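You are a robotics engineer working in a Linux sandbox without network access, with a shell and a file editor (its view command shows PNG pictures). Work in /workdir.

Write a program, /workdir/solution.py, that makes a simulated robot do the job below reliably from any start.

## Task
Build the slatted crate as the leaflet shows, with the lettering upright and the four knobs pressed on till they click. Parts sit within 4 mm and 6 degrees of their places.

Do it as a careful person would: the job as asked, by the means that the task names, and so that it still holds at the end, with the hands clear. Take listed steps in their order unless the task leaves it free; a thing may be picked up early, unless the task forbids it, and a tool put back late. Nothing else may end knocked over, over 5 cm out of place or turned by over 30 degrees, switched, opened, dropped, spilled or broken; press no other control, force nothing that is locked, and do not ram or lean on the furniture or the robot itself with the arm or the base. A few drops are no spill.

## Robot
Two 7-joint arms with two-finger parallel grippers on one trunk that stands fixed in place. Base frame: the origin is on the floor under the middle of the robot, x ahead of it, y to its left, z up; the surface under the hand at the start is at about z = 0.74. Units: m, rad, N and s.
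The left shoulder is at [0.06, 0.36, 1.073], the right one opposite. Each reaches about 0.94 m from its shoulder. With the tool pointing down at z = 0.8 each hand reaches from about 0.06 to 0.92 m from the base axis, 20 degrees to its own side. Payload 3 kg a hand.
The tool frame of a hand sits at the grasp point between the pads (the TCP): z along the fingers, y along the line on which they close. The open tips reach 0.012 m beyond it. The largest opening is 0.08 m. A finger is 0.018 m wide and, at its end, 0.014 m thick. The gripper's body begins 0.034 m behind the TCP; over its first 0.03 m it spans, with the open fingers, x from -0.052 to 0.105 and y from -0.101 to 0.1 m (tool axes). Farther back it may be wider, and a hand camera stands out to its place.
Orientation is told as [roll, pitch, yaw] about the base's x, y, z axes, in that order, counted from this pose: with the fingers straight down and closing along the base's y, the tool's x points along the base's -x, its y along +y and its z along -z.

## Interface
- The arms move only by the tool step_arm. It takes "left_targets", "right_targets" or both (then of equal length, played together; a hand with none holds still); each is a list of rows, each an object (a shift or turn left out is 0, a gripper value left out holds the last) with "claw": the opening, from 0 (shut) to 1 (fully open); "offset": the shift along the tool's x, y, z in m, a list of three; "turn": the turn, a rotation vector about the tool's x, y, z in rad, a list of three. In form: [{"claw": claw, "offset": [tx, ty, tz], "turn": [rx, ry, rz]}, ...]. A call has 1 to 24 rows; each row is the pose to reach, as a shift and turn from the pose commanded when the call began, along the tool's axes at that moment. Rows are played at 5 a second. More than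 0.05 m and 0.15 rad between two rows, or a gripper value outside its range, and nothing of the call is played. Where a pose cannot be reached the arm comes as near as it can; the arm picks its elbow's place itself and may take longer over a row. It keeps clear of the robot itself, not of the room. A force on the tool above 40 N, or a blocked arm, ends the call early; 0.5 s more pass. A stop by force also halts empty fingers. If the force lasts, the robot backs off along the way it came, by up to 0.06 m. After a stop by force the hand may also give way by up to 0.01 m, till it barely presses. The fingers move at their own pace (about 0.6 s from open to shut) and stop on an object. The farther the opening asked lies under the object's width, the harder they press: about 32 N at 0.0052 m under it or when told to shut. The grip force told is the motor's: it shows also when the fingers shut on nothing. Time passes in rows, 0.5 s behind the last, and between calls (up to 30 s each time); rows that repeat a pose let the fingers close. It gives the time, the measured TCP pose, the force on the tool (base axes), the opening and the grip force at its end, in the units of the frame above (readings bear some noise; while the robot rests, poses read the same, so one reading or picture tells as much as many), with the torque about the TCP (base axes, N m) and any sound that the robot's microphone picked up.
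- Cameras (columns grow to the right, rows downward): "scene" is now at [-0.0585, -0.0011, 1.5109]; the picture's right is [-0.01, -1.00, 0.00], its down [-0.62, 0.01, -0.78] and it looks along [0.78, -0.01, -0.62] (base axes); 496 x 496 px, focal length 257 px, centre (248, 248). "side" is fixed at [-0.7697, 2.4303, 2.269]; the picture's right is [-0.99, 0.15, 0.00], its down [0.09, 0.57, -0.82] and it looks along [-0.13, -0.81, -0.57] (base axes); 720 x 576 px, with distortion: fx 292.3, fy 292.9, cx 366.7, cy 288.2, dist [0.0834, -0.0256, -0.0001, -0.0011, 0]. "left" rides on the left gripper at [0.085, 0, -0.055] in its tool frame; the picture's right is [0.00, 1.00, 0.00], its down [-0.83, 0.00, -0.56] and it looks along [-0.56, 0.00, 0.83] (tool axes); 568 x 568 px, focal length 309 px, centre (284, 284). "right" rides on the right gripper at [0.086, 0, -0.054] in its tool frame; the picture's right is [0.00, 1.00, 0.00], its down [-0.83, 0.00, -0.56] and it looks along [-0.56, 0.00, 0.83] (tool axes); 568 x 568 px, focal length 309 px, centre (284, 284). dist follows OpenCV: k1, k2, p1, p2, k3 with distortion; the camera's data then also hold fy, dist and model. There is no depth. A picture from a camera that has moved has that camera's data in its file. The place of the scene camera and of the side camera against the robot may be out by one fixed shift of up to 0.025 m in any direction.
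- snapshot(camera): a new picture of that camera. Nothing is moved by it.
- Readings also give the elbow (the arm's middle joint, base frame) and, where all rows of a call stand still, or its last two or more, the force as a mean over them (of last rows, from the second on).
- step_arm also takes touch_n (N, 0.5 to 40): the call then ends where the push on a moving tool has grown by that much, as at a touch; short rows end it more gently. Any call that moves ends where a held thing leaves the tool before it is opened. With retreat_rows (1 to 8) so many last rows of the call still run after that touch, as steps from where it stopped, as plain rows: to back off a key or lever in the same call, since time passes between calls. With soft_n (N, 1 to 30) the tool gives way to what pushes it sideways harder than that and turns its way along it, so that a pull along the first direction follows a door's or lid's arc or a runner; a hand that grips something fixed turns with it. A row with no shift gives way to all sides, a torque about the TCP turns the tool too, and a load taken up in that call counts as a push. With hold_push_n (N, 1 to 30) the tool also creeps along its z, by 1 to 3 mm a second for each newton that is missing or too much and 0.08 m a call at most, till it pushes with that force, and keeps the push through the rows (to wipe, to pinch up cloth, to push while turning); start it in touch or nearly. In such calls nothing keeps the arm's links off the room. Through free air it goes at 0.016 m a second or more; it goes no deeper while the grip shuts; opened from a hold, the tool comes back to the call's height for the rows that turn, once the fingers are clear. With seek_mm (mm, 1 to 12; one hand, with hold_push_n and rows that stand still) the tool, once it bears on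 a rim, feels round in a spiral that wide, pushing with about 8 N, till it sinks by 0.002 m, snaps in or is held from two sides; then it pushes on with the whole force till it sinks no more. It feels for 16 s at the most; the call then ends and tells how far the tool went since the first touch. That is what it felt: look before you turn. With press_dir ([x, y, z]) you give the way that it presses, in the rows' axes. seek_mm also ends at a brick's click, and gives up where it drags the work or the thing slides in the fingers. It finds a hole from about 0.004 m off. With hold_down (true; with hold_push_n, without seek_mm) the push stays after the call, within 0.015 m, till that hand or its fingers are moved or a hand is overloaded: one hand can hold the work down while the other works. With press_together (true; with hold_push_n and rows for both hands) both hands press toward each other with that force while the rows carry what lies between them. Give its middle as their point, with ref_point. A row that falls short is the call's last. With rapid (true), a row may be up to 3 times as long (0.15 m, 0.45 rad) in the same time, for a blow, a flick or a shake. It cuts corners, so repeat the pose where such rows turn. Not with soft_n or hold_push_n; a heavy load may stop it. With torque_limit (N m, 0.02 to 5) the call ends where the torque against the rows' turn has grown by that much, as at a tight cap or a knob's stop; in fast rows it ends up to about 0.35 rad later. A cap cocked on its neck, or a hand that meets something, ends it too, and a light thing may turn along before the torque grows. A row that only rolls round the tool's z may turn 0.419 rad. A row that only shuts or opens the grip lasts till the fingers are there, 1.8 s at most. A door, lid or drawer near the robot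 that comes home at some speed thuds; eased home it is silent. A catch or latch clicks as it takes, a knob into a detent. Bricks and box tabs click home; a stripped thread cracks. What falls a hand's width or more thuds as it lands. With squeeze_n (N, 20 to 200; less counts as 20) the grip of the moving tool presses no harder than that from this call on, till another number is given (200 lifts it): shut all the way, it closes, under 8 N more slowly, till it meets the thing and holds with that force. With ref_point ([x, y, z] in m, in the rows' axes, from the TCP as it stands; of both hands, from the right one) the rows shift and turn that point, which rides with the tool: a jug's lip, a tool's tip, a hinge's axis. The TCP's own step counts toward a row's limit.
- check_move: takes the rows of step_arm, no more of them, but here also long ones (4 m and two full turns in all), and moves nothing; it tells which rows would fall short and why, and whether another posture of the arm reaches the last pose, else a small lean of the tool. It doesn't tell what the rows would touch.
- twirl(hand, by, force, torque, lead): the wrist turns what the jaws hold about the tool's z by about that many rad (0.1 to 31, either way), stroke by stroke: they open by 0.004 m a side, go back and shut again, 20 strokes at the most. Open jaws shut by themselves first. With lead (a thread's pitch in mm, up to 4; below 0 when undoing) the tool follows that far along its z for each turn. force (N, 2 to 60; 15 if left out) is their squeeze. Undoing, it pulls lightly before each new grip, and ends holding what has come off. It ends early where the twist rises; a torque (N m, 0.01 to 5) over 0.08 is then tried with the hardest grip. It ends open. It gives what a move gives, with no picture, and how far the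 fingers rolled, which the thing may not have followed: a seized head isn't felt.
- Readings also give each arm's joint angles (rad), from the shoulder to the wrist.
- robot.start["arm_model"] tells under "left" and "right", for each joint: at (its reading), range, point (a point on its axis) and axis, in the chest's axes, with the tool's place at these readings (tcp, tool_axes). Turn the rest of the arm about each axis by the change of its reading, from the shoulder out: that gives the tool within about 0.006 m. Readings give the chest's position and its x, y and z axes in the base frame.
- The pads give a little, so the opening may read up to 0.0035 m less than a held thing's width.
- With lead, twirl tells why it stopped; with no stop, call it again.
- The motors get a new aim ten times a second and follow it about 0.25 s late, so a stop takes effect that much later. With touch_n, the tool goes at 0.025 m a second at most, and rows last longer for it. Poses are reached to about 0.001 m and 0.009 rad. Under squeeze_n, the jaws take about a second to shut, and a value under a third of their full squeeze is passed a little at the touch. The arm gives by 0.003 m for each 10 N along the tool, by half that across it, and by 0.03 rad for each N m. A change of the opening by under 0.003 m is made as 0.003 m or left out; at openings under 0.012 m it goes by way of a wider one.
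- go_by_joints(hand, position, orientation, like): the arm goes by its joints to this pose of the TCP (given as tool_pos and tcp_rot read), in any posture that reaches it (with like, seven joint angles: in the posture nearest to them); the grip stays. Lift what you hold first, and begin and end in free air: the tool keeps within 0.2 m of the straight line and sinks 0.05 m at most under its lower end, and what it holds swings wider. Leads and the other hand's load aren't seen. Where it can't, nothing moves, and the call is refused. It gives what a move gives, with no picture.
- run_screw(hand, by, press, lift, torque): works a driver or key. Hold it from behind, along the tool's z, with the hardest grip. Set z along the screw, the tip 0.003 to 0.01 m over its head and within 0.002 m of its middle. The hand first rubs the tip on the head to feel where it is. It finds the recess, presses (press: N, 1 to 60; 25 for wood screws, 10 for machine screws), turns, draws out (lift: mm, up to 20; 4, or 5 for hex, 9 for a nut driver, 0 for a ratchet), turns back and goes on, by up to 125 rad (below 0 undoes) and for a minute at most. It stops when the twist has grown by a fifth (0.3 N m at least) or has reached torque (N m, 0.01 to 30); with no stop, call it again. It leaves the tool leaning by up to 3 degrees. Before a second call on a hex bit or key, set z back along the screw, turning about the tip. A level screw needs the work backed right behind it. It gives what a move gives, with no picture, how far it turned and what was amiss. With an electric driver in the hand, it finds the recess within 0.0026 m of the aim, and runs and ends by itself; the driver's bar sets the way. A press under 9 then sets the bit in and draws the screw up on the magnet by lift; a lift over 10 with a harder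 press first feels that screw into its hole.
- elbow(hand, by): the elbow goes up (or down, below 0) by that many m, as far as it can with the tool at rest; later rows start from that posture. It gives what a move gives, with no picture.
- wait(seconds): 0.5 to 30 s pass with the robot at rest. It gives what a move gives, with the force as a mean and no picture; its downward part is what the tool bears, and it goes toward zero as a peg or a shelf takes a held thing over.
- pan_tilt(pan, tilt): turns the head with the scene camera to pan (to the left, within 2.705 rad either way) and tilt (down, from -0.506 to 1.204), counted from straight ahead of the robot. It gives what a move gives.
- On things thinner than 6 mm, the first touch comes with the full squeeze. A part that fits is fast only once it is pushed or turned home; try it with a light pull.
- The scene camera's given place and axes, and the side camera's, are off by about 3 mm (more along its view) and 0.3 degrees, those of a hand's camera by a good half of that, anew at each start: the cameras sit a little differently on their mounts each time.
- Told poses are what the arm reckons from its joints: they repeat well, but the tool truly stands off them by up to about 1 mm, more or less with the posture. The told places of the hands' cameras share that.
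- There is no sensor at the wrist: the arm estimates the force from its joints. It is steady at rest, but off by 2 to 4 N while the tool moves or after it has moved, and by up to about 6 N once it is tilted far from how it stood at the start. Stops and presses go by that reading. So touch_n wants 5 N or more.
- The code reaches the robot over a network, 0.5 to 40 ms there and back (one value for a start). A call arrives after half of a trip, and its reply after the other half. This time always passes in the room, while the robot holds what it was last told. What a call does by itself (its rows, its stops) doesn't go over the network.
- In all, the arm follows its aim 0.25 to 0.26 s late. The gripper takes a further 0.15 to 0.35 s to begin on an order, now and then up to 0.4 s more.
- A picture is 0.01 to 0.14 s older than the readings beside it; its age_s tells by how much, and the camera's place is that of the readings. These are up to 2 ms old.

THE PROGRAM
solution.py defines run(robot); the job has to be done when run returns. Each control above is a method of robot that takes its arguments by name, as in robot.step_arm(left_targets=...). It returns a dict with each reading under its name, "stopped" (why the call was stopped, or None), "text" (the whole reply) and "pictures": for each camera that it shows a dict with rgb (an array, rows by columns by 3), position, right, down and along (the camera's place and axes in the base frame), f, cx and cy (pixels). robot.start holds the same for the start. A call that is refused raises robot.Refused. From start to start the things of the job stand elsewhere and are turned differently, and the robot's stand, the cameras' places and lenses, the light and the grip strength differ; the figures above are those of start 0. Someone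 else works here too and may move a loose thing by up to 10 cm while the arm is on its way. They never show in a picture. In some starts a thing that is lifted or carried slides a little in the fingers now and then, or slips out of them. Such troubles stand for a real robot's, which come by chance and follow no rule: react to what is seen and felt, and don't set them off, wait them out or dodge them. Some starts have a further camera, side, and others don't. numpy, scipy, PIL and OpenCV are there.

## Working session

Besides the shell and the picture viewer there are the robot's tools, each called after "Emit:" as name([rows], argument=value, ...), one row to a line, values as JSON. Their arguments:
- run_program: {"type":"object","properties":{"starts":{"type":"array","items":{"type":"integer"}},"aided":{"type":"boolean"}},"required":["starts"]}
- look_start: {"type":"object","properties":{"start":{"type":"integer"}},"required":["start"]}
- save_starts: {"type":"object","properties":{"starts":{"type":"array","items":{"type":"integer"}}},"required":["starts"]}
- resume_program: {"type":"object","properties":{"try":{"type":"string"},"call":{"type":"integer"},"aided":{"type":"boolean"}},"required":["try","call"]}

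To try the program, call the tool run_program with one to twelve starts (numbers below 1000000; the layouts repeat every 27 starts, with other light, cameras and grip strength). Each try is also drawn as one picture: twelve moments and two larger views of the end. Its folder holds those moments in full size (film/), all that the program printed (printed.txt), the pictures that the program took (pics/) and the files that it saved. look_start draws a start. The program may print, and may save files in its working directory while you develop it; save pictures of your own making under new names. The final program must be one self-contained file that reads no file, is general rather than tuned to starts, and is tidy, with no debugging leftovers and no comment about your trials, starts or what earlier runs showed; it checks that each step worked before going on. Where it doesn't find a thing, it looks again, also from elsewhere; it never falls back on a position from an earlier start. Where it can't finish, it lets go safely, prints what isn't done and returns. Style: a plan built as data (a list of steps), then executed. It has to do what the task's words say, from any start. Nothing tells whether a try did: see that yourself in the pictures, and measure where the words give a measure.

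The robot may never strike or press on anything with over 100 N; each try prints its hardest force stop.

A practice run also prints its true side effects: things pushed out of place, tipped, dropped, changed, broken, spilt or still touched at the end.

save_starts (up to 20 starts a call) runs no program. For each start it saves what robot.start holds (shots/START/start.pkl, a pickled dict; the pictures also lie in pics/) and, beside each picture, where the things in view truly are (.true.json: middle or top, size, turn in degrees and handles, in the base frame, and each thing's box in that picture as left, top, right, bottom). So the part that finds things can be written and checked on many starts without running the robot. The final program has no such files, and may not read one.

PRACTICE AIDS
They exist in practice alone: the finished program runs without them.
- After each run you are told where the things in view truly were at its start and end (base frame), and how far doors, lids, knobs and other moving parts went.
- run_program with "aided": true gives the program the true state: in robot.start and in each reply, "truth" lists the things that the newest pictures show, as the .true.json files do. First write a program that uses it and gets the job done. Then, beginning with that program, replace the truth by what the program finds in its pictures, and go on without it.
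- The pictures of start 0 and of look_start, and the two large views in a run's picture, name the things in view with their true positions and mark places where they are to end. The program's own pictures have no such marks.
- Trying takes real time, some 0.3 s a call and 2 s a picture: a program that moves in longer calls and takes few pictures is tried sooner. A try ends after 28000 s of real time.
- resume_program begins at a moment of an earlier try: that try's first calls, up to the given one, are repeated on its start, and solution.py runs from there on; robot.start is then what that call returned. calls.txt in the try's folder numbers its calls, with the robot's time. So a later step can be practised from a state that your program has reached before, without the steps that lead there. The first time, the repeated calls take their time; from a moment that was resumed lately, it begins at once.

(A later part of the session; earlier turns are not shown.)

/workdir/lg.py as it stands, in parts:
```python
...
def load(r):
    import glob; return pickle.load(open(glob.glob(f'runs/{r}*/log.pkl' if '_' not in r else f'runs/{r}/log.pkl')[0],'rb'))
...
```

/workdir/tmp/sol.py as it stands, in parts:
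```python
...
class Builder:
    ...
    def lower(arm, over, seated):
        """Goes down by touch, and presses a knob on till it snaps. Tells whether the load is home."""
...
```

```bash
cd /workdir && sed -n 300,600p src/e_planning.py
```

```text
def effort(pose, goals):
    """How far a thing's rim has to slide to reach each goal."""
    corners = square(100, 0) * MM
    return norm(spread(goals, corners) - apply(pose, corners)).mean(1)


def best_slide(thing, goals, costs, relief, margin, surcharge=lambda goal: 0):
    """The cheapest goal that the thing can be slid to without meeting anything."""
    foot = apply(inv(thing.pose), thing.skin[thing.skin[:, 2] < TABLE_Z + 3 * MM] + [0, 0, 4 * MM]) * 0.96
    best, least = thing.pose, np.inf
    for i in np.argsort(costs):
        if costs[i] >= least:
            break
        stays = np.allclose(goals[i], thing.pose)
        if stays or relief.gap(apply(goals[i], foot), margin) > 0:
            cost = costs[i] + surcharge(goals[i])
            if cost < least and (stays or relief.gap(spread(sweep(thing.pose, goals[i]), foot), 4.5 * MM).min() > 0):
                best, least = goals[i], cost
    return best


def sweep(a, b):
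    return np.array([between(a, b, share) for share in np.linspace(0.1, 1, 10)])


def by_nearness(arms, thing):
    return sorted(arms, key=lambda arm: norm(arm.shoulder - thing.middle))


def work_spot(scene, arms):
    """Where the crate should stand for both hands to reach it and have room round it."""
    floor = scene.floor
    fixed = Relief([body for body in scene.others([floor]) if body.kind in FIXTURES], scene.table)
    hand_room = np.vstack([oblong(-60, 60, -174, 174, 80), oblong(-209, 209, -50, 50, 80),
                           oblong(-165, 165, -130, 130, 120), oblong(-126, 126, -91, 91, 15)]) * MM
    goals = slides(floor.pose, 0.26, 0.01, 90, 7.5)
    goals = goals[fixed.gap(spread(goals, hand_room), CLEAR) > CLEAR]
    inset = scene.table.inset(spread(goals, floor.shape.corners)).min(1)
    goals, inset = goals[inset > -6 * MM], inset[inset > -6 * MM]
    costs = 25 * effort(floor.pose, goals) + 2 * ramp(-inset, -15 * MM, 6 * MM)
    for part in scene.loose():
        local = (part.skin[::5, :2] - goals[:, None, :2, 3]) @ goals[:, :2, :2]
        movable = any(ways_to_lift(arms, part, scene.relief([part])))
        costs += (np.abs(local) < floor.shape.high[:2] + 20 * MM).all(2).any(1) * (0.7 if movable else 15)
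    for rack, spots, height, tilt in (('post rack', CORNERS, 140, 14), ('long rack', LONG_SIDES + SHORT_SIDES, 55, 0)):
        holds = np.array([spin @ hand_pose(0, 0, 0, tilt=t * DEG) for t in (0, tilt, -tilt) for spin in spins('post')])
        near, far = by_nearness(arms, scene.all(rack)[0])
        for place in crate_places(spots, height):
            poses = (goals @ place)[:, None] @ holds
            costs += np.minimum((near.strain(poses) + np.repeat([0, 2, 2], 4)).min(1),
                                far.strain(poses[:, :4]).min(1) + 12)
    return best_slide(floor, goals, costs, fixed, 18 * MM)


def straying(poses, home):
    """How far a thing is from its home, as a share of what is allowed: 5 cm or 30 degrees."""
    turned = wrap(np.arctan2(poses[..., 1, 0], poses[..., 0, 0]) - yaw_of(home))
    return np.maximum(norm(poses[..., :2, 3] - home[:2, 3]) / 0.05, np.abs(turned) / (30 * DEG))


def way_to_slide(scene, arms, thing, goal):
    """The easiest grasp of a part that sits in the thing, for sliding the thing to the goal; or None."""
    group, ways = scene.group(thing), []
    around = scene.relief(group)
    for part in group[1:]:
        own = Relief([body for body in group if body is not part], None)
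        options = [grasp for grasp in grasps(part.kind) if grasp.cost <= FIRM and part.kind != 'knob'
                   and cramp(arms[0], part.world @ grasp.pose, grasp.opening, own) < np.inf]
        ways += [best_way(arms, part, [goal @ part.pose], around, 0, options)] if options else []
    return cheapest(ways)


def towing_path(thing, part, goal):
    """Poses of a part by which the thing is slid to the goal; a post is turned farther by its play in the hole."""
    lever, move = (part.world - thing.pose)[:3, 3], (goal @ part.pose - part.world)[:3, 3]
    trailing = np.cross(lever, move)[2] / (norm(lever[:2]) ** 2 + norm(thing.shape.high[:2]) ** 2 / 3)
    play = (part.kind == 'post') * (2 if thing.kind == 'floor' else 8) * DEG
    extra = np.clip(2 * (wrap(yaw_of(goal) - yaw_of(thing.pose)) - trailing), -play, play)
    shares = np.linspace(0, 1, int(thing.apart(thing.pose, goal) / (5 * MM)) + 2)
    stages = [(0, 0.5), *((share, 1) for share in shares), (1, 1), (1, 0.5), (1, 0)]
    return [between(thing.pose, goal, share) @ part.pose @ turn(z=extra * turned) for share, turned in stages]


def rack_spot(scene, arms, rack, home):
    """Where a rack should stand for its parts to be within reach; for its last part, near its home."""
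    arm, parts = by_nearness(arms, rack)[0], scene.group(rack)[1:]
    relief = scene.relief(scene.group(rack))
    goals = np.vstack([[rack.pose], slides(home, 40 * MM, 8 * MM, 24, 8)])
    if len(parts) > 1:
        goals = np.vstack([goals, slides(rack.pose, 0.12, 0.02, 60, 15)])
    goals = slides_on_table(rack, goals, scene.table)
    work = effort(rack.pose, goals)
    costs = 25 * work + 1.5 * (work > MM) + (straying(goals, home) > 0.9) * (2 if len(parts) > 1 else 12)
    options = [grasp for grasp in grasps(parts[0].kind)[::2] if grasp.cost <= FIRM]
    holds = np.array([grasp.pose for grasp in options])

    def ease(poses):
        return arm.strain(poses[..., None, :, :] @ holds) + [grasp.cost for grasp in options]

    def crowding(goal):
        total = 0
        for part in parts:
            plain = np.minimum(ease(goal @ part.pose), 30)
            roomy = (plain[j] for j in np.argsort(plain)[:24] if plain[j] < 30
                     and cramp(arm, goal @ part.pose @ holds[j], options[j].opening, relief) == 0)
            total += next(roomy, 30) - plain.min()
        return total + (0 if np.allclose(goal, rack.pose) or way_to_slide(scene, arms, rack, goal) else np.inf)

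    for part in scene.loose():
        if not any(ways_to_lift(arms, part, scene.relief([part, *parts]))):
            local = (part.skin[::9, :2] - goals[:, None, :2, 3]) @ goals[:, :2, :2]
            costs += 14 * ramp(-norm(np.maximum(np.abs(local) - rack.shape.high[:2], 0)).mean(1), -0.17, -0.03)
    for part in parts:
        costs += np.minimum(ease(goals @ part.pose).min(1), 30)
    return best_slide(rack, goals, costs, relief, 9 * MM, crowding)


def room_giving(scene, arms, thing, part):
    """A rating of the poses of a rack or of the crate by the room left to pick up the part; None if it is no help."""
    group = scene.group(thing)
    ways = list(itertools.islice(ways_to_lift(arms, part, scene.relief([part, *group])), 12))
    hands = [apply(part.world @ way.grasp.pose, np.vstack(hand_points(way.grasp.opening))[::3]) for way in ways]
    own = Relief(group, None)

    def rating(pose):
        return next((way.cost for way, hand in zip(ways, hands)
                     if own.gap(apply(thing.pose @ inv(pose), hand), CLEAR) > 0), np.inf)

    return rating if ways else None


def finished_crate(pose):
    floor = Body('floor', pose)
    return [floor] + [Body(kind, place, floor) for kind in PLACES for place in PLACES[kind]]


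def resting_poses(arm, part, hold, attitude, table, relief):
    """Where a part that is held so can be left on free table in that attitude; the best first."""
    def lean(pose):
        if attitude != ON_SIDE:
            return np.arccos(np.clip(attitude * pose[2, 2], -1, 1))
        return np.arccos(min(1, norm(pose[2, :2]) if part.kind == 'knob' else np.abs(pose[2, :2]).max()))

    pose = min((hand_pose(0, 0, 0, tilt=tilt * DEG) @ inv(hold) for tilt in range(-48, 29)), key=lean)
    if lean(pose) > 22 * DEG:
        return []
    pose = pose if part.kind == 'knob' else part.levelled(pose)
    pose = shift(*-pose[:2, 3], TABLE_Z - apply(pose, part.shape.points)[:, 2].min()) @ pose
    spots = slides(shift(*table.pose[:2, 3]), 0.6, 0.025, 0, 1)
    spots = spots[(table.inset(spots[:, :3, 3]) > 0.035) & (relief.gaps(spots[:, :3, 3], 0.036) > -TABLE_Z - MM)]
    around = np.vstack([circle(70, 28), circle(120, 45), circle(160, 110)]) * MM + TABLE_Z * UP
    costs = (3 * norm(spots[:, :2, 3] - part.middle[:2]) + 6 * (relief.gaps(spread(spots, around), 0.018) < 0).mean(1)
             + (0.5 if attitude == UPRIGHT else 3) * ramp(-table.inset(spots[:, :3, 3]), -0.12, -0.03))
    yaws = np.array([turn(z=yaw * DEG) @ pose for yaw in range(0, 360, 30)])
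    poses = (spots[:, None] @ yaws).reshape(-1, 4, 4)
    costs = np.repeat(costs, len(yaws)) + arm.lifting_strain(poses @ hold)
    poses = poses[np.argsort(costs)[:np.isfinite(costs).sum()]]
    outline = spread(poses, part.shape.skin[::11])
    outline[..., 2] = TABLE_Z + MM
    return poses[(table.inset(outline).min(1) > 25 * MM) & (relief.gap(outline, 27 * MM) > 0)]


# ---------------------------------------------------------------- pushing things over the table

class Shover:
    """Plans straight strokes for a lying thing: from behind, with the fingers or a stick, or by its top."""

    def __init__(self, arms, thing, table, relief, stick=None):
        self.arms, self.thing, self.table, self.relief, self.stick = arms, thing, table, relief, stick
        self.points = thing.shape.core[relief.gaps(apply(thing.pose, thing.shape.core)) > 0][::3]
        self.inset = min(0.03 if stick else 0.045, table.inset(thing.middle) - MM)
        self.hands, self.room = [], {}
        for yaw, tilt, opening in itertools.product(range(0, 360, 30), (0, -30, -48, -66) if stick else (0, -15, -28, -42),
                                                    [stick.width] if stick else (0, FORKED)):
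            hand = hand_pose(0, 0, 0, yaw * DEG, tilt * DEG)
            tips = apply(hand, stick.points if stick else hand_points(opening)[0])
            low = tips[tips[:, 2] < tips[:, 2].min() + np.ptp(thing.skin[:, 2])]
            lowest = low[low[:, 2] < low[:, 2].min() + 10 * MM]
            hand = shift(-low[:, 0].max(), -lowest[:, 1].mean(), 2.5 * MM - low[:, 2].min()) @ hand
            self.hands.append((yaw % 180, tilt, opening, hand))

    def goals(self, pose, heading, angle):
        """The poses that the thing can take on the way in that heading, turned by the angle."""
        middle = apply(pose, self.thing.shape.middle)
        for length in np.arange(2, 21) * 8 * MM:
            share = min(1, length / (0.09 * abs(angle) + MM))
            end = middle + length * turn(z=heading)[:3, 0]
            goal = shift(*end) @ turn(z=angle * share) @ shift(*-middle) @ pose
            if (self.relief.gaps(apply(goal, self.points)) < -MM).any() or self.table.inset(end) < self.inset:
                return
            if share == 1:
                yield length, goal

    def techniques(self, pose, heading, angle, lengths, goal):
        """Costs for each length, opening, whether on top, the hand's first pose, and how far it goes."""
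        thing = Body(self.thing.kind, pose)
        frame = shift(*thing.middle[:2], thing.skin[:, 2].min()) @ turn(z=heading)
        before, after = (apply(inv(frame) @ at, thing.shape.skin) for at in (pose, goal))
        ridge = before[norm(before[:, :2]) < 12 * MM, 2].max()
        slips = np.minimum(lengths, 0.6 * np.ptp(before[:, 0]))
        for yaw, tilt, opening, hand in self.hands:
            forked = opening == FORKED
            if (yaw == 0 and np.ptp(after[:, 1]) > 0.12 if forked
                    else not angle and (yaw == 90 or (yaw == 0 and thing.kind != 'knob'))):
                behind = before[np.abs(before[:, 1]) < opening / 2 + 20 * MM, 0].min() - 3 * MM
                yield (20 * lengths + abs(tilt) / 40 + (3 if forked else 5), opening, False,
                       frame @ shift(behind) @ hand, lengths - lengths[0] + after[:, 0].min() - behind + 2 * MM)
            if not (angle or opening or thing.kind in (*SLOTS, 'knob')):
                tip = apply(hand, [9 * MM * np.sign(tilt), 0, 12 * MM])
                for back in (0.3, 0, -0.2):
                    start = frame @ shift(*[-back * np.ptp(before[:, 0]), 0, ridge + 1.5 * MM] - tip) @ hand
                    yield (20 * lengths + abs(tilt) / 40 + 6 - 3 * back + 3 * lengths / slips, 0, True,
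                           start, slips * (1.4 + 2 * back))

    def strokes(self, pose):
        """For each goal of a stroke from that pose, the ways to make it that are in reach, the cheapest first."""
        axis = pose[:3, np.argmax(self.thing.shape.high)]
        moves = (itertools.product(range(0, 360, 10), [0]) if self.thing.kind == 'knob'
                 else itertools.product(range(0, 360, 90), (0, 12, -12, 24, -24)))
        for heading, angle in np.array(list(moves)) * DEG:
            heading += angle + np.arctan2(axis[1], axis[0])
            goals = dict(self.goals(pose, heading, angle))
            ways = {length: [] for length in goals}
            techniques = self.techniques(pose, heading, angle, np.array([*goals]), goals[min(goals)]) if goals else []
            for (costs, opening, on_top, start, travel), arm in itertools.product(techniques, self.arms):
                poses = np.tile(start, (len(goals) + 1, 1, 1))
                poses[1:, :3, 3] += np.outer(travel, turn(z=heading)[:3, 0])
                strain = arm.lifting_strain(poses)
                for (length, goal), cost, end in zip(goals.items(), costs + strain[0] + strain[1:], poses[1:]):
                    if cost < np.inf:
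                        ways[length].append(Shove(cost, arm, self.thing, goal, start, end, opening, on_top))
            yield from (sorted(options, key=cost_or_infinity) for options in ways.values() if options)

    def has_room(self, way, spare=0.0):
        def free_at(distance):
            key = way.arm, way.opening, way.start.tobytes(), distance, spare
            if key not in self.room:
                pose = shift(*unit(stroke) * distance) @ way.start
                self.room[key] = (cramp(way.arm, pose, way.opening, self.relief, -spare / SCATTER) < np.inf
                                  and not (self.stick and self.relief.gap(apply(pose, self.stick.points), spare) < MM))
            return self.room[key]

        stroke = (way.end - way.start)[:3, 3]
        return all(map(free_at, [*np.arange(0, norm(stroke), 15 * MM), norm(stroke)]))

    def roomiest(self, options, is_first):
        """The cheapest way that has room; a later stroke of the stick costs more if scatter could spoil it."""
        for spare in [0] if is_first or not self.stick else [SCATTER, SCATTER / 2, 0]:
            way = next((way for way in options if self.has_room(way) and self.has_room(way, spare)), None)
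            if way:
                return way._replace(cost=way.cost + 20 * (1 - spare / SCATTER) * bool(self.stick and not is_first))
        return None

    def first_stroke(self, rating, patience=120):
        """The first of the strokes that bring the thing most cheaply to a pose with a good rating, or None."""
        def cell(pose, size):
            return (*np.round(pose[:2, 3] / size), round(yaw_of(pose @ inv(self.thing.pose)) / (6 * DEG)))

        def go_on(pose, spent, first):
            left.add(cell(pose, 24 * MM))
            for options in self.strokes(pose):
                heapq.heappush(queue, (spent + options[0].cost, next(order), spent, first, options))

        queue, order, left, rated = [], itertools.count(), set(), set()
        best, least = None, np.inf
        go_on(self.thing.pose, 0, None)
        while queue and queue[0][0] < least:
            _, _, spent, first, options = heapq.heappop(queue)
            goal = options[0].goal
            way = None if cell(goal, 6 * MM) in rated else self.roomiest(options, first is None)
            if way:
                rated.add(cell(goal, 6 * MM))
                total = spent + way.cost + rating(goal)
                if total < least:
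                    total += sum(6 * np.isinf(rating(shift(*nudge * SCATTER) @ goal)) for nudge in NUDGES[1:])
                if total < least:
                    best, least = first or way, total
                if cell(goal, 24 * MM) not in left and len(left) < (8 if best else patience):
                    go_on(goal, spent + way.cost, first or way)
        return best
```

```bash
cd /workdir && sed -n 1,300p src/f_skills.py
```

```text
# ---------------------------------------------------------------- doing the work

IN_HAND = slack((8, 0.5, 8), (0.4, 10, 0.4))
KNOB_IN_HAND = slack((3, 0.5, 3), 0.4)
TOUCH = 7
HAND_GAP = 0.022
MOVES = 12


def lookouts(arm):
    side = arm.side
    return [hand_pose(0.58, 0.33 * side, 1.05, 0, 0.12), hand_pose(0.73, 0.48 * side, 1.04, -1.57 * side),
            hand_pose(0.70, 0.22 * side, 1.0, -1.57 * side), hand_pose(0.58, 0.08 * side, 0.97, -0.2 * side)]


class Builder:
    def __init__(self, robot):
        self.arms = left, right = Arm(robot, 'left'), Arm(robot, 'right')
        left.other, right.other = right, left
        self.scene = Scene()
        self.homes = {}
        self.spot = None
        self.missing = []

    # ---- moving

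    @property
    def loaded(self):
        return next((arm for arm in self.arms if arm.load), None)

    def relief(self, *without):
        return self.scene.relief([*without, *(arm.load for arm in self.arms)])

    def above(self, arm, pose, opening):
        return lifted(arm, pose, opening, self.relief())

    def fly(self, arm, goal, opening=None):
        """Goes by a free path; empty fingers take the given opening once they are in the clear."""
        opening = None if arm.load else opening
        up, onward = route(arm, goal, max(arm.opening, opening or 0), self.relief())
        rises_first = opening is not None and up[-1][2, 3] > arm.aim[2, 3] + 3 * MM
        if (rises_first and arm.play(up)) or arm.play(up * int(not rises_first) + onward + [goal], opening):
            raise OutOfReach(f'the {arm.name} hand met something on its way')
        if arm.elbow_swing > 0.09:
            arm.raise_elbow()

    def park(self, arm):
        if arm.twisted:
            self.fly(arm, hand_pose(0.62, 0.36 * arm.side, 1.06))
            arm.untwist()
        if norm(arm.aim[:3, 3] - arm.rest[:3, 3]) > 0.02:
            self.fly(arm, arm.rest, WIDE)

    def travel(self, arm, goal, opening=None):
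        self.park(arm.other)
        if arm.twisted:
            self.park(arm)
        self.fly(arm, goal, opening)

    def withdraw(self, arm):
        arm.move(self.above(arm, arm.aim, arm.opening), step=0.012)

    # ---- looking

    def watch(self, watcher, part):
        """A picture of a part that the other hand is busy with."""
        pose = watching_pose(watcher, part, self.relief())
        if pose is not None and norm(pose[:3, 3] - watcher.aim[:3, 3]) > 0.06:
            with suppress(OutOfReach):
                self.fly(watcher, pose, WIDE)
        return watcher.look()

    def look_from(self, arm, poses):
        views = []
        for pose in poses:
            with suppress(OutOfReach):
                self.travel(arm, self.above(arm, pose, WIDE), WIDE)
            views.append(arm.look(past=arm.load_at(arm.tool.pose)))
        return views

    def look_closely(self, point):
        arm = min(self.arms, key=lambda arm: norm(arm.shoulder - point))
        return self.look_from(arm, circuit(arm, point, self.scene, self.relief()) or lookouts(arm))

    def look_around(self):
        return [view for arm in self.arms for view in self.look_from(arm, lookouts(arm))]

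    def search(self, part):
        """Looks for a missing part: round its last place, if it had one, and in between all over the table."""
        scene, finds = self.scene, []
        for enough in (0.7, 0.6, 0):
            if finds or part.pose is None:
                part.parent, part.pose = None, scene.table.pose
                scene.track_down(self.look_around(), part, 0.6)
            views = self.look_closely(np.r_[part.middle[:2], min(part.middle[2], TABLE_Z + 0.03)])
            for fixture in (*scene.racks, scene.floor):
                if norm(fixture.middle - part.middle) < 0.22:
                    scene.confirm(views, fixture)
            finds.append((scene.track_down(views, part, 0.15), part.parent, part.pose))
            likeness, part.parent, part.pose = max(finds, key=lambda find: find[0])
            if likeness > enough:
                break
        if likeness > 0.45:
            scene.bodies.append(part)
        return likeness > 0.45

    def lose(self, part):
        part.detach()
        self.scene.bodies.remove(part)
        self.missing.append(part)

    def refind(self, thing, views, guesses=()):
        """Measures a thing anew, looking round for it if need be. Tells whether it was where it had been."""
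        group = self.scene.group(thing)
        if self.scene.confirm(views, thing, guesses):
            return True
        if thing.kind not in FIXTURES:
            self.lose(thing)
        elif not self.scene.locate(views, group):
            self.scene.locate(self.look_around(), group)
        return False

    def check(self, part, views):
        thing = part.chain()[-1]
        before = thing.pose
        if not self.refind(thing, views) or thing.apart(before, thing.pose) > 10 * MM:
            if thing.kind in SLOTS:
                self.homes[thing] = thing.pose @ inv(before) @ self.homes[thing]
            raise Trouble(f'the {thing.kind} is not where it was')
        self.check_upright(part, views)

    @staticmethod
    def check_upright(part, views):
        if part.world[2, 2] > 0.9 and uprightness(views, part) < -0.25:
            part.pose = part.pose @ turn(x=np.pi)
            raise Trouble(f'the {part.kind} is upside down')

    def measure_load(self, arm, views, holder=None):
        """Measures how the load sits in the fingers, together with the thing that is to take it."""
        scene, part = self.scene, arm.load
        free = {view.tool: BETWEEN_ARMS for view in views[1:]}
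        free[arm.grip] = KNOB_IN_HAND if part.kind == 'knob' else IN_HAND
        if holder:
            self.check(holder, views)
        scene.fit_held(views, part, free, arm.grip)
        if holder:
            fit(views, [part, *scene.group(holder)], {**free, holder: resting(holder.pose)}, scene.bodies, FINE)
        if part.kind != 'knob':
            self.check_upright(part, views)

    # ---- holding things

    def hover(self, way):
        """Has a close look from just over the part; gives the hand's pose for the grasp."""
        arm, part, grasp = way.arm, way.part, way.grasp
        self.travel(arm, raised(self.above(arm, part.world @ grasp.pose, grasp.opening), 0.015), grasp.opening)
        self.check(part, [arm.look()])
        return part.world @ grasp.pose

    @staticmethod
    def close_on(arm, part, grasp, pose):
        if arm.move(pose, step=0.005, touch_n=TOUCH) and norm(arm.tool.pose[:3, 3] - pose[:3, 3]) > 3 * MM:
            raise Trouble(f'the fingers met something on their way to the {part.kind}')
        arm.set_fingers(0)
        if abs(arm.opening - grasp.width) > 3 * MM:
            arm.set_fingers(grasp.opening)
            raise Trouble(f'the fingers did not close on the {part.kind}')

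    def take_hold(self, way):
        arm, part, grasp, pose = way.arm, way.part, way.grasp, self.hover(way)
        arm.move(raised(self.above(arm, pose, grasp.opening), -6 * MM), grasp.opening, step=0.012)
        try:
            self.close_on(arm, part, grasp, pose)
        except Trouble:
            self.lose(part)
            raise

    def pick_up(self, way):
        self.take_hold(way)
        way.arm.carry(way.part, way.grasp)
        way.arm.move(raised(way.arm.aim, 0.028), step=0.006)

    @staticmethod
    def let_go(arm):
        arm.load.detach()
        arm.load = None
        arm.set_fingers(arm.grasp.opening)

    def slide(self, thing, goal):
        """Slides a rack or the crate, held by one of the parts that stand in it. Tells whether there was need to."""
        if thing.apart(thing.pose, goal) < 8 * MM:
            return False
        way = way_to_slide(self.scene, self.arms, thing, goal)
        if not way:
            raise Trouble(f'there is no hold by which to slide the {thing.kind}')
        self.take_hold(way)
        arm = way.arm
        hold = inv(way.part.world) @ arm.aim
        arm.play([pose @ hold for pose in towing_path(thing, way.part, goal)], touch_n=20)
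        thing.pose = thing.levelled(arm.tool.pose @ inv(way.part.pose @ hold))
        arm.set_fingers(way.grasp.opening)
        self.fly(arm, raised(self.above(arm, arm.aim, WIDE), 0.03), WIDE)
        views = [arm.look(), self.watch(arm.other, thing)] if thing.kind == 'floor' else [arm.look()]
        swung = [way.part.world @ turn(z=angle * DEG) @ inv(way.part.pose) for angle in (3, -3, 6, -6, 9, -9)]
        self.refind(thing, views, swung)
        if thing.apart(thing.pose, goal) > 20 * MM:
            raise Trouble(f'the {thing.kind} did not follow the hand')
        return True

    def shove(self, way):
        """Pushes or draws a lying thing over the table, and sees where it has got to."""
        arm, thing, opening = way.arm, way.thing, way.opening
        before, planned = thing.pose, thing.middle
        self.travel(arm, peeping_pose(arm, way.start, opening, thing, self.scene, self.relief()), opening)
        self.check(thing, [arm.look()])
        start, stroke = shift(*thing.middle - planned) @ way.start, (way.end - way.start)[:3, 3]
        self.fly(arm, self.above(arm, start, opening))
        arm.move(raised(self.above(arm, start, opening), -6 * MM), step=0.008)
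        touched = arm.move(raised(start, -5 * MM * way.on_top), step=0.002, touch_n=TOUCH)
        start = raised(arm.tool.pose, -1.5 * MM if way.on_top else MM * bool(touched))
        arm.move(shift(*stroke) @ start, step=0.004, touch_n=20)
        arm.move(shift(*-3 * MM * unit(stroke)) @ raised(arm.tool.pose, 5 * MM), step=0.003)
        thing.pose = between(before, way.goal, min(1, norm(stroke) / norm((way.goal - before)[:3, 3])))
        self.withdraw(arm)
        with suppress(OutOfReach):
            back = raised(arm.aim @ shift(z=-0.04), 0.025)
            self.fly(arm, peeping_pose(arm, back, WIDE, thing, self.scene, self.relief()), WIDE)
        if not self.refind(thing, [arm.look()], [before, *sweep(before, thing.pose)]):
            raise Trouble(f'the {thing.kind} did not go where it was pushed')

    def shove_free(self, part, arms=None, stick=None, relief=None):
        """The stroke, if any, that helps a part to where it can be picked up."""
        relief = relief or self.relief(part)
        shover = Shover(arms or by_nearness(self.arms, part)[:1], part, self.scene.table, relief, stick)
        return shover.first_stroke(lifting_cost(self.arms, part, relief))

    # ---- what can be done with a part in the hand

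    def insert(self, arm, holder, place):
        """Lowers the load into a place of the crate or of a rack; if it meets a rim, measures and tries anew."""
        part = arm.load
        sinks = SLIDES_HOME.get(part.kind, 0) * (holder.kind == 'floor')
        self.travel(arm, self.above(arm, holder.pose @ place @ arm.hold, arm.opening))
        for nudge in np.vstack([[0, 0], NUDGES]) * 1.5 * MM:
            self.measure_load(arm, [self.watch(arm.other, part), arm.look()][::-1], holder)
            if handiest(arm, arm.hold, arm.grasp.opening, holder.pose @ place, self.relief()) is None:
                raise Trouble(f'the {part.kind} has shifted in the fingers')
            seated = holder.pose @ place @ shift(*nudge) @ arm.hold
            over = self.above(arm, seated, arm.opening)
            try:
                home = self.lower(arm, over, seated)
            except OutOfReach:
                self.park(arm.other)
                home = self.lower(arm, over, seated)
            if home:
                break
            arm.move(over, step=0.01)
        else:
            arm.grasp = arm.grasp._replace(cost=np.inf)
            raise Trouble(f'the {part.kind} does not go into its place as it is held')
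        self.let_go(arm)
        part.parent, part.pose = holder, raised(place, -sinks)
        self.withdraw(arm)
        if holder.kind == 'floor' and part.kind != 'knob':
            self.check_seat(part, [arm.look(), arm.other.look()])

    @staticmethod
    def lower(arm, over, seated):
        """Goes down by touch, and presses a knob on till it snaps. Tells whether the load is home."""
        def height():
            return arm.tool.pose[2, 3] - seated[2, 3]

        arm.move(raised(over, -6 * MM), step=0.01)
        arm.heard = ''
        arm.move(raised(seated, -2 * MM), step=0.004, touch_n=TOUCH)
        if arm.load.kind == 'knob' and height() < 6 * MM:
            for force in (19, 31):
                arm.move(raised(seated, -26 * MM), step=0.0015, touch_n=force)
                if 'snap' in arm.heard or 'click' in arm.heard:
                    return True
        return height() < (0.5 if arm.load.kind == 'knob' else 4) * MM

    def check_seat(self, part, views):
        place = part.pose
        free = {part: slack(2, 2), **{view.tool: BETWEEN_ARMS for view in views}}
        fit(views, self.scene.group(part.parent), free, self.scene.bodies)
        likeness = self.scene.likeness(views, [part])
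        off = apply(part.pose, part.shape.corners) - apply(place, part.shape.corners)
        part.pose = place
        if likeness < 0.35 or max(off[:, 2].max(), norm(off[:, :2]).max()) > 3.5 * MM:
            self.lose(part)
            raise Trouble(f'the {part.kind} is not seen in its place')

    def set_down(self, arm, pose):
        part = arm.load
        self.travel(arm, self.above(arm, pose @ arm.hold, arm.opening))
        self.measure_load(arm, [arm.look()])
        arm.move(raised(self.above(arm, pose @ arm.hold, arm.opening), -6 * MM), step=0.01)
```

```bash
cd /workdir && sed -n 300,600p src/f_skills.py; cat src/g_plan.py
```

```text
        arm.move(raised(self.above(arm, pose @ arm.hold, arm.opening), -6 * MM), step=0.01)
        arm.move(raised(pose @ arm.hold, -0.5 * MM), step=0.004, touch_n=TOUCH)
        self.let_go(arm)
        part.pose = part.levelled(pose)
        self.withdraw(arm)

    def hand_over(self, giver, pose, grasp):
        taker, part = giver.other, giver.load
        self.travel(giver, pose @ giver.hold)
        self.fly(taker, pose @ grasp.pose @ shift(z=-0.12), grasp.opening)
        taker.move(pose @ grasp.pose @ shift(z=-0.06))
        views = [taker.look(), giver.look()]
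        self.measure_load(giver, views)
        goal = part.world @ grasp.pose
        taker.move(goal @ shift(z=-0.05))
        try:
            self.close_on(taker, part, grasp, goal)
        except Trouble:
            taker.move(goal @ shift(z=-0.08))
            raise
        taker.carry(part, grasp)
        giver.load = None
        giver.set_fingers(giver.grasp.width + 18 * MM)
        giver.move(giver.aim @ shift(z=-0.09), step=0.012)

    # ---- choosing what to do: each of these gives an action for a part that is held so, or None

    def berths(self, kind, holder):
        sinks = SLIDES_HOME.get(kind, 0) * (holder.kind == 'floor')
        return [raised(place, sinks) @ spin for place in self.scene.vacant(holder, kind) for spin in spins(kind)]

    def can_fit(self, part, pose):
        """The way, if any, in which the part could go from that pose straight into the crate when its turn comes."""
        earlier = ['floor', *itertools.takewhile(lambda kind: kind != part.kind, PLACES)]
        built = [body for body in finished_crate(self.spot) if body.kind in earlier]
        relief = self.scene.relief([part, *(body for body in self.scene.bodies if body.kind in earlier)], built)
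        goals = [self.spot @ place for place in self.berths(part.kind, self.scene.floor)]
        return best_way(self.arms, Body(part.kind, pose), goals, relief)

    def into(self, holder, arm, part, grasp, hold, relief):
        places = self.berths(part.kind, holder)
        best = handiest(arm, hold, grasp.opening, [holder.pose @ place for place in places], relief)
        return None if best is None else partial(self.insert, arm, holder, places[best])

    def into_crate(self, arm, part, grasp, hold, relief):
        firm = grasp.cost <= FIRM and hold[2, 2] < -np.cos(42 * DEG)
        return self.into(self.scene.floor, arm, part, grasp, hold, relief) if firm else None

    def into_rack(self, arm, part, grasp, hold, relief):
        racks = self.scene.racks_for(part.kind)
        return self.into(racks[0], arm, part, grasp, hold, relief) if racks and grasp.cost < np.inf else None

    def free_spots(self, attitude, arm, part, grasp, hold, relief):
        reserved = finished_crate(self.spot) + [Body('floor', pose) for pose in sweep(self.scene.floor.pose, self.spot)]
        poses = resting_poses(arm, part, hold, attitude, self.scene.table, self.scene.relief([part], reserved))
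        roomy = (pose for pose in poses[:400] if cramp(arm, pose @ hold, grasp.opening, relief, 1) < np.inf)
        return list(itertools.islice(roomy, 40))

    def onto_table(self, arm, part, grasp, hold, relief):
        if hold[2, 2] < -0.3:
            for pose in self.free_spots(UPRIGHT, arm, part, grasp, hold, relief):
                if cost_or_infinity(self.can_fit(part, part.levelled(pose))) < FIRM:
                    return partial(self.set_down, arm, pose)
        return None

    def onto_side(self, arm, *how):
        spots = self.free_spots(ON_SIDE, arm, *how)
        return partial(self.lay_aside, arm, spots) if spots else None

    def onto_head(self, arm, part, *how):
        spots = part.kind in LOOSE and self.free_spots(ON_HEAD, arm, part, *how)
        return partial(self.lay_aside, arm, spots) if spots else None

    def anywhere(self, arm, *how):
        spots = (spot for attitude in (UPRIGHT, ON_SIDE, ON_HEAD) for spot in self.free_spots(attitude, arm, *how))
        return next((partial(self.set_down, arm, spot) for spot in spots), None)

    def lay_aside(self, arm, spots):
        """Sets the load down at the first of the spots from which it can be got farther."""
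        def promising(pose):
            part = Body(arm.load.kind, arm.load.levelled(pose))
            choices = [self.onto_side] if pose[2, 2] < -0.7 else [self.onto_table, self.to_other_hand]
            return self.way_for(part, choices)

        self.set_down(arm, next(filter(promising, spots[::2]), spots[0]))

    def to_other_hand(self, giver, part, own, hold, relief):
        if part.kind == 'knob':
            return None
        bulk = cKDTree(apply(hold, np.vstack(hand_points(own.width + 18 * MM))))
        options = sorted((grasp for grasp in grasps(part.kind)[::2] if np.isinf(bulk.query(
            apply(grasp.pose, np.vstack(hand_points(grasp.opening))[::5]), distance_upper_bound=HAND_GAP)[0]).all()),
            key=lambda grasp: grasp.cost)
        for then, grasp in itertools.product((self.into_crate, self.into_rack, self.onto_table), options[:40]):
            pose = meeting_pose(giver, hold, grasp)
            if pose is not None and then(giver.other, part, grasp, grasp.held, relief):
                return partial(self.hand_over, giver, pose, grasp)
        return None

    def pass_on(self, arm, choices):
        """Does the first of the choices that is possible with the hand's load."""
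        relief = self.relief()
        for choice in [*choices, self.anywhere]:
            action = choice(arm, arm.load, arm.grasp, arm.hold, relief)
            if action:
                with suppress(NoWay):
                    return action()
        raise Trouble(f'there is no place for the {arm.load.kind}')

    def way_for(self, part, choices):
        """A way to pick a part up so that the first possible one of the choices can follow, or None."""
        relief = self.relief(part)
        ways = list(ways_to_lift(self.arms, part, relief))
        return next((way for choice, way in itertools.product(choices, ways)
                     if choice(way.arm, part, way.grasp, way.grasp.held, relief)), None)

    def pick_for(self, part, choices):
        """Picks a part up for one of the choices. Tells whether there was a way."""
        way = self.way_for(part, choices)
        if way:
            self.pick_up(way)
        return bool(way)

    def fetch(self, parts, detours):
        """Picks up one of these like parts, if possible so that it can go straight into the crate."""
        scene, kind = self.scene, parts[0].kind
        for rack in {part.parent for part in parts} - {None}:
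            self.slide(rack, rack_spot(scene, self.arms, rack, self.homes[rack]))
        goals = [scene.floor.pose @ place for place in self.berths(kind, scene.floor)]
        ways = [way for way in (best_way(self.arms, part, goals, self.relief(part)) for part in parts
                                if part.world[2, 2] > np.cos(20 * DEG)) if way]
        if ways:
            racked = [way for way in ways if 'slat' in kind and way.part.parent]
            self.pick_up(max(racked, key=lambda way: norm(way.part.middle - way.arm.shoulder), default=cheapest(ways)))
            return True
        if (scene.floor.apart(scene.floor.pose, self.spot) > 20 * MM
                and any(part.world[2, 2] > 0.99 and self.can_fit(part, part.world) for part in parts)):
            self.pull_crate()
            return True
        if any(self.pick_for(part, detours) for part in parts):
            return True
        way = cheapest(self.shove_free(part) for part in parts if not part.parent)
        if way:
            self.shove(way)
        return bool(way) or any(self.make_way(thing, part) for part in parts if not part.parent
                                for thing in (*scene.racks, scene.floor))

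    def make_way(self, thing, part):
        """Moves a rack or the crate away from a part that it hems in. Tells whether there was a way."""
        scene, group = self.scene, self.scene.group(thing)
        rating = room_giving(scene, self.arms, thing, part)
        if rating and len(group) == 1:
            way = Shover(self.arms, thing, scene.table, self.relief(thing)).first_stroke(rating, patience=10)
            if way:
                self.shove(way)
            return bool(way)
        if rating:
            goals = slides_on_table(thing, slides(thing.pose, 0.13, 0.01, 0, 1), scene.table)
            costs = 100 * effort(thing.pose, goals) + [rating(goal) for goal in goals]
            goal = best_slide(thing, goals, costs, self.relief(*group), 6 * MM,
                              lambda pose: cost_or_infinity(way_to_slide(scene, self.arms, thing, pose)))
            return self.slide(thing, goal)
        return False

    # ---- the steps

    def survey(self):
        views = self.look_around()
        self.scene = scene = Scene()
        scene.table = Overview(views).table()
        for kind in FIXTURES + LOOSE:
            if not scene.discover(views, kind) and kind in FIXTURES:
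                raise Trouble(f'the {kind} is not to be seen')
            if kind == 'floor':
                scene.calibrate(views)
        scene.calibrate(views)
        self.homes = {body: body.pose for body in scene.bodies}

    def make_room(self):
        """Chooses the crate's spot, and moves the parts that lie in its way or that it would hem in."""
        floor = self.scene.floor
        self.spot = work_spot(self.scene, self.arms)
        track = Relief([Body('floor', pose) for pose in sweep(floor.pose, self.spot)], None)

        def take_next():
            for part in self.scene.loose():
                in_track = track.gap(part.skin, 15 * MM) < -CLEAR
                way = self.can_fit(part, part.pose)
                hemmed = track.gap(part.skin, 0.12) < -CLEAR and (not way or way.cost > FIRM)
                if (in_track or hemmed) and self.pick_for(part, [self.onto_table] + [self.onto_side] * int(in_track)):
                    return True
            return False

        for _ in range(MOVES):
            if not (self.loaded or take_next()):
                return
            self.pass_on(self.loaded, [self.onto_table, self.onto_side])

    def pull_crate(self):
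        self.make_room()
        self.slide(self.scene.floor, self.spot)
        self.spot = self.scene.floor.pose

    def poke_out(self):
        """Parts that no hand can get at are pushed into the open with the last post."""
        scene, crate = self.scene, finished_crate(self.scene.floor.pose)

        def as_stick(part, arm, post, grasp, hold, _):
            stick = Stick(apply(inv(hold), post.shape.skin), grasp.width)
            way = grasp.cost < 0.7 and self.shove_free(part, [arm], stick, scene.relief([part, post], crate))
            return partial(self.shove, way) if way else None

        for part, _ in itertools.product(scene.loose(), range(MOVES)):
            posts = [post for post in scene.all('post') if post.parent is not scene.floor]
            relief = scene.relief([part, *posts], crate)
            if lifting_cost(self.arms, part, relief)(part.pose) < 9 or self.shove_free(part, relief=relief):
                continue
            if self.loaded or any(self.pick_for(post, [partial(as_stick, part)]) for post in posts):
                self.pass_on(self.loaded, [partial(as_stick, part), self.into_rack, self.into_crate])

    def put_racks_back(self):
        for rack, _ in itertools.product(self.scene.racks, range(4)):
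            def rating(pose, home=self.homes[rack]):
                return 12 * straying(pose, home) if straying(pose, home) < 0.85 else np.inf

            if straying(rack.pose, self.homes[rack]) > 0.93:
                way = Shover(self.arms, rack, self.scene.table, self.relief(rack)).first_stroke(rating)
                if not way:
                    raise Trouble(f'the {rack.kind} cannot be pushed back')
                self.shove(way)

    def fit_part(self, kind, number):
        """Works on till that many parts of the kind sit in the crate."""
        scene = self.scene
        detours = [self.into_rack, self.onto_table, self.to_other_hand, self.onto_side, self.onto_head]
        for _ in range(MOVES):
            spare = [part for part in scene.all(kind) if part.parent is not scene.floor]
            loose = [part for part in spare if not part.parent]
            racked = [part for part in spare if part.parent]
            if len(scene.all(kind)) - len(spare) >= number:
                return
            if self.loaded:
                self.pass_on(self.loaded, [self.into_crate, *detours])
            elif not spare:
                if not self.search(Body(kind, None)):
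                    raise Trouble(f'no {kind} is to be seen')
            elif not any(self.fetch(parts, detours) for parts in (loose, racked) if parts):
                for part in loose:
                    self.lose(part)
                raise Trouble(f'no {kind} is within reach')
        raise Trouble(f'the {kind} is not in its place yet')

    def finish(self):
        for arm in self.arms:
            self.park(arm)

    def recover(self):
        """After a trouble: lifts the hands clear and looks for what has gone missing."""
        for arm in self.arms:
            if arm.load and arm.opening < 0.45 * arm.grasp.width:
                self.lose(arm.load)
                arm.load = None
                arm.set_fingers(arm.grasp.opening)
            self.withdraw(arm)
        while self.missing:
            self.search(self.missing[0])
            del self.missing[0]

    def give_up(self):
        """Sets down what a hand holds and takes the hands away."""
        with suppress(MISHAPS):
            if self.loaded:
                self.pass_on(self.loaded, [self.into_rack])
        with suppress(MISHAPS):
            if self.loaded:
                self.loaded.move(at_height(self.loaded.aim, TABLE_Z), step=0.005, touch_n=TOUCH)
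                self.let_go(self.loaded)
        for arm in self.arms:
            with suppress(MISHAPS):
                self.park(arm)


# ---------------------------------------------------------------- the plan

Step = namedtuple('Step', 'title action arguments', defaults=[()])
ATTEMPTS = 9


def make_plan():
    fitting = [Step(f'fit {kind} {number}', Builder.fit_part, (kind, number))
               for kind, places in PLACES.items() for number in range(1, len(places) + 1)]
    return [Step('find the parts', Builder.survey),
            Step('make room for the crate', Builder.make_room),
            fitting[0],
            Step('pull the crate within reach', Builder.pull_crate),
            *fitting[1:3],
            Step('push far parts into the open', Builder.poke_out),
            *fitting[3:],
            Step('put the racks back', Builder.put_racks_back),
            Step('take the hands away', Builder.finish)]


def carry_out(builder, step):
    """Tells whether the step worked, at once or after recovering from troubles."""
    for attempt in range(ATTEMPTS):
        try:
            if attempt:
                builder.recover()
            step.action(builder, *step.arguments)
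            return True
        except MISHAPS as mishap:
            print(f'{step.title}: {mishap}')
    return False


def run(robot):
    builder, plan = Builder(robot), make_plan()
    for index, step in enumerate(plan):
        if not carry_out(builder, step):
            builder.give_up()
            print('Not done:', ', '.join(step.title for step in plan[index:-1]))
            return
    print('The crate is built.')
```

```bash
cd /workdir && grep -h -i "left the tool\|leaves the tool\|left the" runs/028_start84/calls.txt | head -5; python - <<'E'
import pickle,glob
seen=set()
for f in sorted(glob.glob('/workdir/runs/02[5-8]*/log.pkl')):
    L=pickle.load(open(f,'rb'))
    for i,e in enumerate(L):
        s=e[2].get('stopped') if isinstance(e[2],dict) else None
        if s and 'touch' not in s.lower():
            k=s[:60]
            if k not in seen: seen.add(k);print(f.split('/')[-2],i,repr(s)[:200])
E
cat ed.py; cat t4.py | head -60
```

```text
025_start103 67 "stopped in row 8 (right hand): the force on the tool changed by as much as was asked; the commanded pose now lies on the row's line, as far along as the tool got"
025_start103 266 "stopped in row 21 (left hand): the force on the tool changed by as much as was asked; the commanded pose now lies on the row's line, as far along as the tool got"
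025_start103 323 'stopped in row 6 (right hand): the held thing left the tool; the commanded pose is now the measured one'
025_start103 400 "stopped in row 6 (right hand): the force on the tool changed by as much as was asked; the commanded pose now lies on the row's line, as far along as the tool got"
025_start103 401 "stopped in row 11 (right hand): the force on the tool changed by as much as was asked; the commanded pose now lies on the row's line, as far along as the tool got"
025_start103 418 'stopped in row 12 (right hand): the force on the tool passed its limit at 43 N (the readings are from after the stop); the commanded pose is now the measured one'
025_start106 88 "stopped in row 9 (right hand): the force on the tool changed by as much as was asked; the commanded pose now lies on the row's line, as far along as the tool got"
025_start106 124 "stopped in row 8 (left hand): the force on the tool changed by as much as was asked; the commanded pose now lies on the row's line, as far along as the tool got"
025_start106 226 "stopped in row 18 (left hand): the force on the tool changed by as much as was asked; the commanded pose now lies on the row's line, as far along as the tool got"
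025_start106 231 "stopped in row 13 (left hand): the force on the tool changed by as much as was asked; the commanded pose now lies on the row's line, as far along as the tool got"
025_start106 236 "stopped in row 17 (left hand): the force on the tool changed by as much as was asked; the commanded pose now lies on the row's line, as far along as the tool got"
025_start106 241 "stopped in row 16 (left hand): the force on the tool changed by as much as was asked; the commanded pose now lies on the row's line, as far along as the tool got"
025_start106 246 "stopped in row 19 (left hand): the force on the tool changed by as much as was asked; the commanded pose now lies on the row's line, as far along as the tool got"
025_start106 251 "stopped in row 10 (left hand): the force on the tool changed by as much as was asked; the commanded pose now lies on the row's line, as far along as the tool got"
025_start106 304 "stopped in row 21 (right hand): the force on the tool changed by as much as was asked; the commanded pose now lies on the row's line, as far along as the tool got"
025_start106 365 "stopped in row 10 (right hand): the force on the tool changed by as much as was asked; the commanded pose now lies on the row's line, as far along as the tool got"
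025_start91 296 'stopped in row 13 (right hand): the held thing left the tool; the commanded pose is now the measured one'
025_start91 441 "stopped in row 7 (right hand): the force on the tool changed by as much as was asked; the commanded pose now lies on the row's line, as far along as the tool got"
025_start96 327 'stopped in row 14 (right hand): the force on the tool passed its limit at 54 N (the readings are from after the stop); the commanded pose is now the measured one'
026_start110 420 "stopped in row 13 (right hand): the force on the tool changed by as much as was asked; the commanded pose now lies on the row's line, as far along as the tool got"
026_start110 436 "stopped in row 14 (right hand): the force on the tool changed by as much as was asked; the commanded pose now lies on the row's line, as far along as the tool got"
026_start86 339 "stopped in row 11 (left hand): the force on the tool changed by as much as was asked; the commanded pose now lies on the row's line, as far along as the tool got"
026_start92 315 "stopped in row 7 (left hand): the force on the tool changed by as much as was asked; the commanded pose now lies on the row's line, as far along as the tool got"
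026_start92 316 "stopped in row 12 (left hand): the force on the tool changed by as much as was asked; the commanded pose now lies on the row's line, as far along as the tool got"
026_start92 347 "stopped in row 6 (left hand): the force on the tool changed by as much as was asked; the commanded pose now lies on the row's line, as far along as the tool got"
026_start95 384 "stopped in row 12 (right hand): the force on the tool changed by as much as was asked; the commanded pose now lies on the row's line, as far along as the tool got"
027_start102 189 'stopped in row 5 (left hand): the held thing left the tool; the commanded pose is now the measured one'
027_start107 139 'stopped in row 8 (left hand): the held thing left the tool; the commanded pose is now the measured one'
027_start107 243 'stopped in row 7 (left hand): the held thing left the tool; the commanded pose is now the measured one'
027_start112 208 'stopped in row 6 (left hand): the held thing left the tool; the commanded pose is now the measured one'
027_start112 358 "stopped in row 16 (right hand): the force on the tool changed by as much as was asked; the commanded pose now lies on the row's line, as far along as the tool got"
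027_start112 386 'stopped in row 5 (right hand): the held thing left the tool; the commanded pose is now the measured one'
027_start112 426 'stopped in row 1 (right hand): the force on the tool passed its limit at 40 N (the readings are from after the stop); the commanded pose is now the measured one'
027_start115 371 "stopped in row 17 (right hand): the force on the tool changed by as much as was asked; the commanded pose now lies on the row's line, as far along as the tool got"
028_start198 56 "stopped in row 4 (right hand): the force on the tool changed by as much as was asked; the commanded pose now lies on the row's line, as far along as the tool got"
028_start198 246 'stopped in row 10 (left hand): the held thing left the tool; the commanded pose is now the measured one'
028_start199 385 "stopped in row 15 (right hand): the force on the tool changed by as much as was asked; the commanded pose now lies on the row's line, as far along as the tool got"
028_start201 352 'stopped in row 16 (right hand): the force on the tool passed its limit at 40 N (the readings are from after the stop); the commanded pose is now the measured one'
028_start84 37 'stopped in row 11 (right hand): the held thing left the tool; the commanded pose is now the measured one'
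028_start84 355 'stopped in row 17 (left hand): the held thing left the tool; the commanded pose is now the measured one'
def sub(f,a,b):
    import glob
    f=glob.glob(f'/workdir/src/{f}_*.py')[0] if len(f)==1 else f
    s=open(f).read();assert s.count(a)==1,(f,a,s.count(a));open(f,'w').write(s.replace(a,b))
# planning dry run with an ideal robot and no pictures
from t3 import *
import traceback,os
class Mock:
    class Refused(Exception): pass
    def __init__(s):
        s.start=R.start;s.state=dict(R.start);s.n=0;s.rows=0
    def elbow(s,**k): return s.state
    def step_arm(s,**k):
        s.n+=1
        for a in s.B.arms:
            rows=k.get(a.name+'_targets')
            if not rows: continue
            s.rows+=len(rows);prev=np.eye(4)
            for r in rows:
                P=from_twist(np.r_[r['offset'],r['turn']]);dd=to_twist(inv(prev)@P);prev=P
                assert norm(dd[:3])<0.05 and norm(dd[3:])<0.15,dd
            P=a.aim@P
            s.state[a.name+'_tool_pos']=P[:3,3];s.state[a.name+'_tcp_rot']=Rotation.from_matrix((P@DOWN)[:3,:3]).as_euler('xyz')
            if 'claw' in r: s.state[a.name+'_grip_width']=r['claw']*.08 or s.w
        s.state['heard']='snap';return s.state
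def ab(k): return ''.join(x[0] for x in k.split())
def mock(o,verbose):
    M=Mock();B=M.B=Builder(M);M.w=0
    Builder.refind=Builder.check=Builder.measure_load=Builder.check_seat=lambda *a,**k:True;Builder.search=lambda *a:False;Arm.look=lambda s,**k:None
    def wrap_(name,f):
        g=getattr(B,name)
        def h(*a): f(*a);return g(*a)
        setattr(B,name,h)
    wrap_('take_hold',lambda w:(w.cost>2.2 or verbose) and o.append('%s:%s%.1f/%.1f'%(ab(w.part.kind),w.arm.name[0],w.grasp.cost,w.cost)))
    wrap_('close_on',lambda a,p,g,q:setattr(M,'w',g.width))
    wrap_('slide',lambda t,g:t.apart(t.pose,g)>.008 and o.append('[%s %s]'%(t.kind[0],d(B.homes[t],g))))
    wrap_('set_down',lambda a,p:o.append('>%s%s'%(ab(a.load.kind),'' if p[2,2]>.99 else '%.0f°'%(np.arccos(p[2,2])/DEG))))
    wrap_('insert',lambda a,h,p:(h.kind!='floor' or verbose) and o.append('>'+h.kind))
    wrap_('hand_over',lambda a,p,g:o.append('HO%.1f'%g.cost))
    wrap_('shove',lambda w:(o.append('%s(%s %s)'%('poke' if w.arm.load else 'draw' if w.on_top else 'fork' if w.opening else 'push',ab(w.thing.kind),d(w.thing.pose,w.goal))),w.arm.load or setattr(M,'w',0)))
    return M,B
def dry(s,verbose=False):
    o=[];M,B=mock(o,verbose)
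    def survey(self):
        self.scene=scene(s);self.homes={b:b.pose for b in self.scene.bodies}
    Builder.survey=survey
    t=time.time()
    try:
        for st in make_plan(): getattr(B,st.action.__name__)(*st.arguments)
    except Trouble as e: o.append('FAIL %s: %s'%(st.title,e) if 'seen' not in str(e) else '-'); verbose and traceback.print_exc()
    print(s,*o,'|',M.n,'t%d'%(time.time()-t),flush=True)
    return B
def drop(n):
    import dr
    D=dr.drops()[n];S,V=dr.setup(D);b=Body(D['kind'],D['last']);f=f'tmp/found{n}.pkl'
    if not os.path.exists(f):
        for x in S.bodies:
            if x.kind in(*SLOTS,'floor') and norm(x.middle-b.middle)<.22: S.confirm(V,x)
        L=S.track_down(V,b,.15);S.bodies.append(b);pickle.dump((S,L),open(f,'wb'))
    S,L=pickle.load(open(f,'rb'));b=S.bodies[-1];o=[ab(b.kind),'L%.2f'%L,b.world[2,:3].round(1),b.parent and b.parent.kind];M,B=mock(o,True)
    S.bodies=[x for x in S.bodies if x is b or x.kind!=b.kind or x.parent]
    B.scene=S;B.homes={b:b.pose for b in S.bodies};B.spot=S.floor.pose;t=time.time()
    try:
        while b.parent is not S.floor: B.fit_part(b.kind,1+sum(x.parent is S.floor for x in S.all(b.kind)))
```

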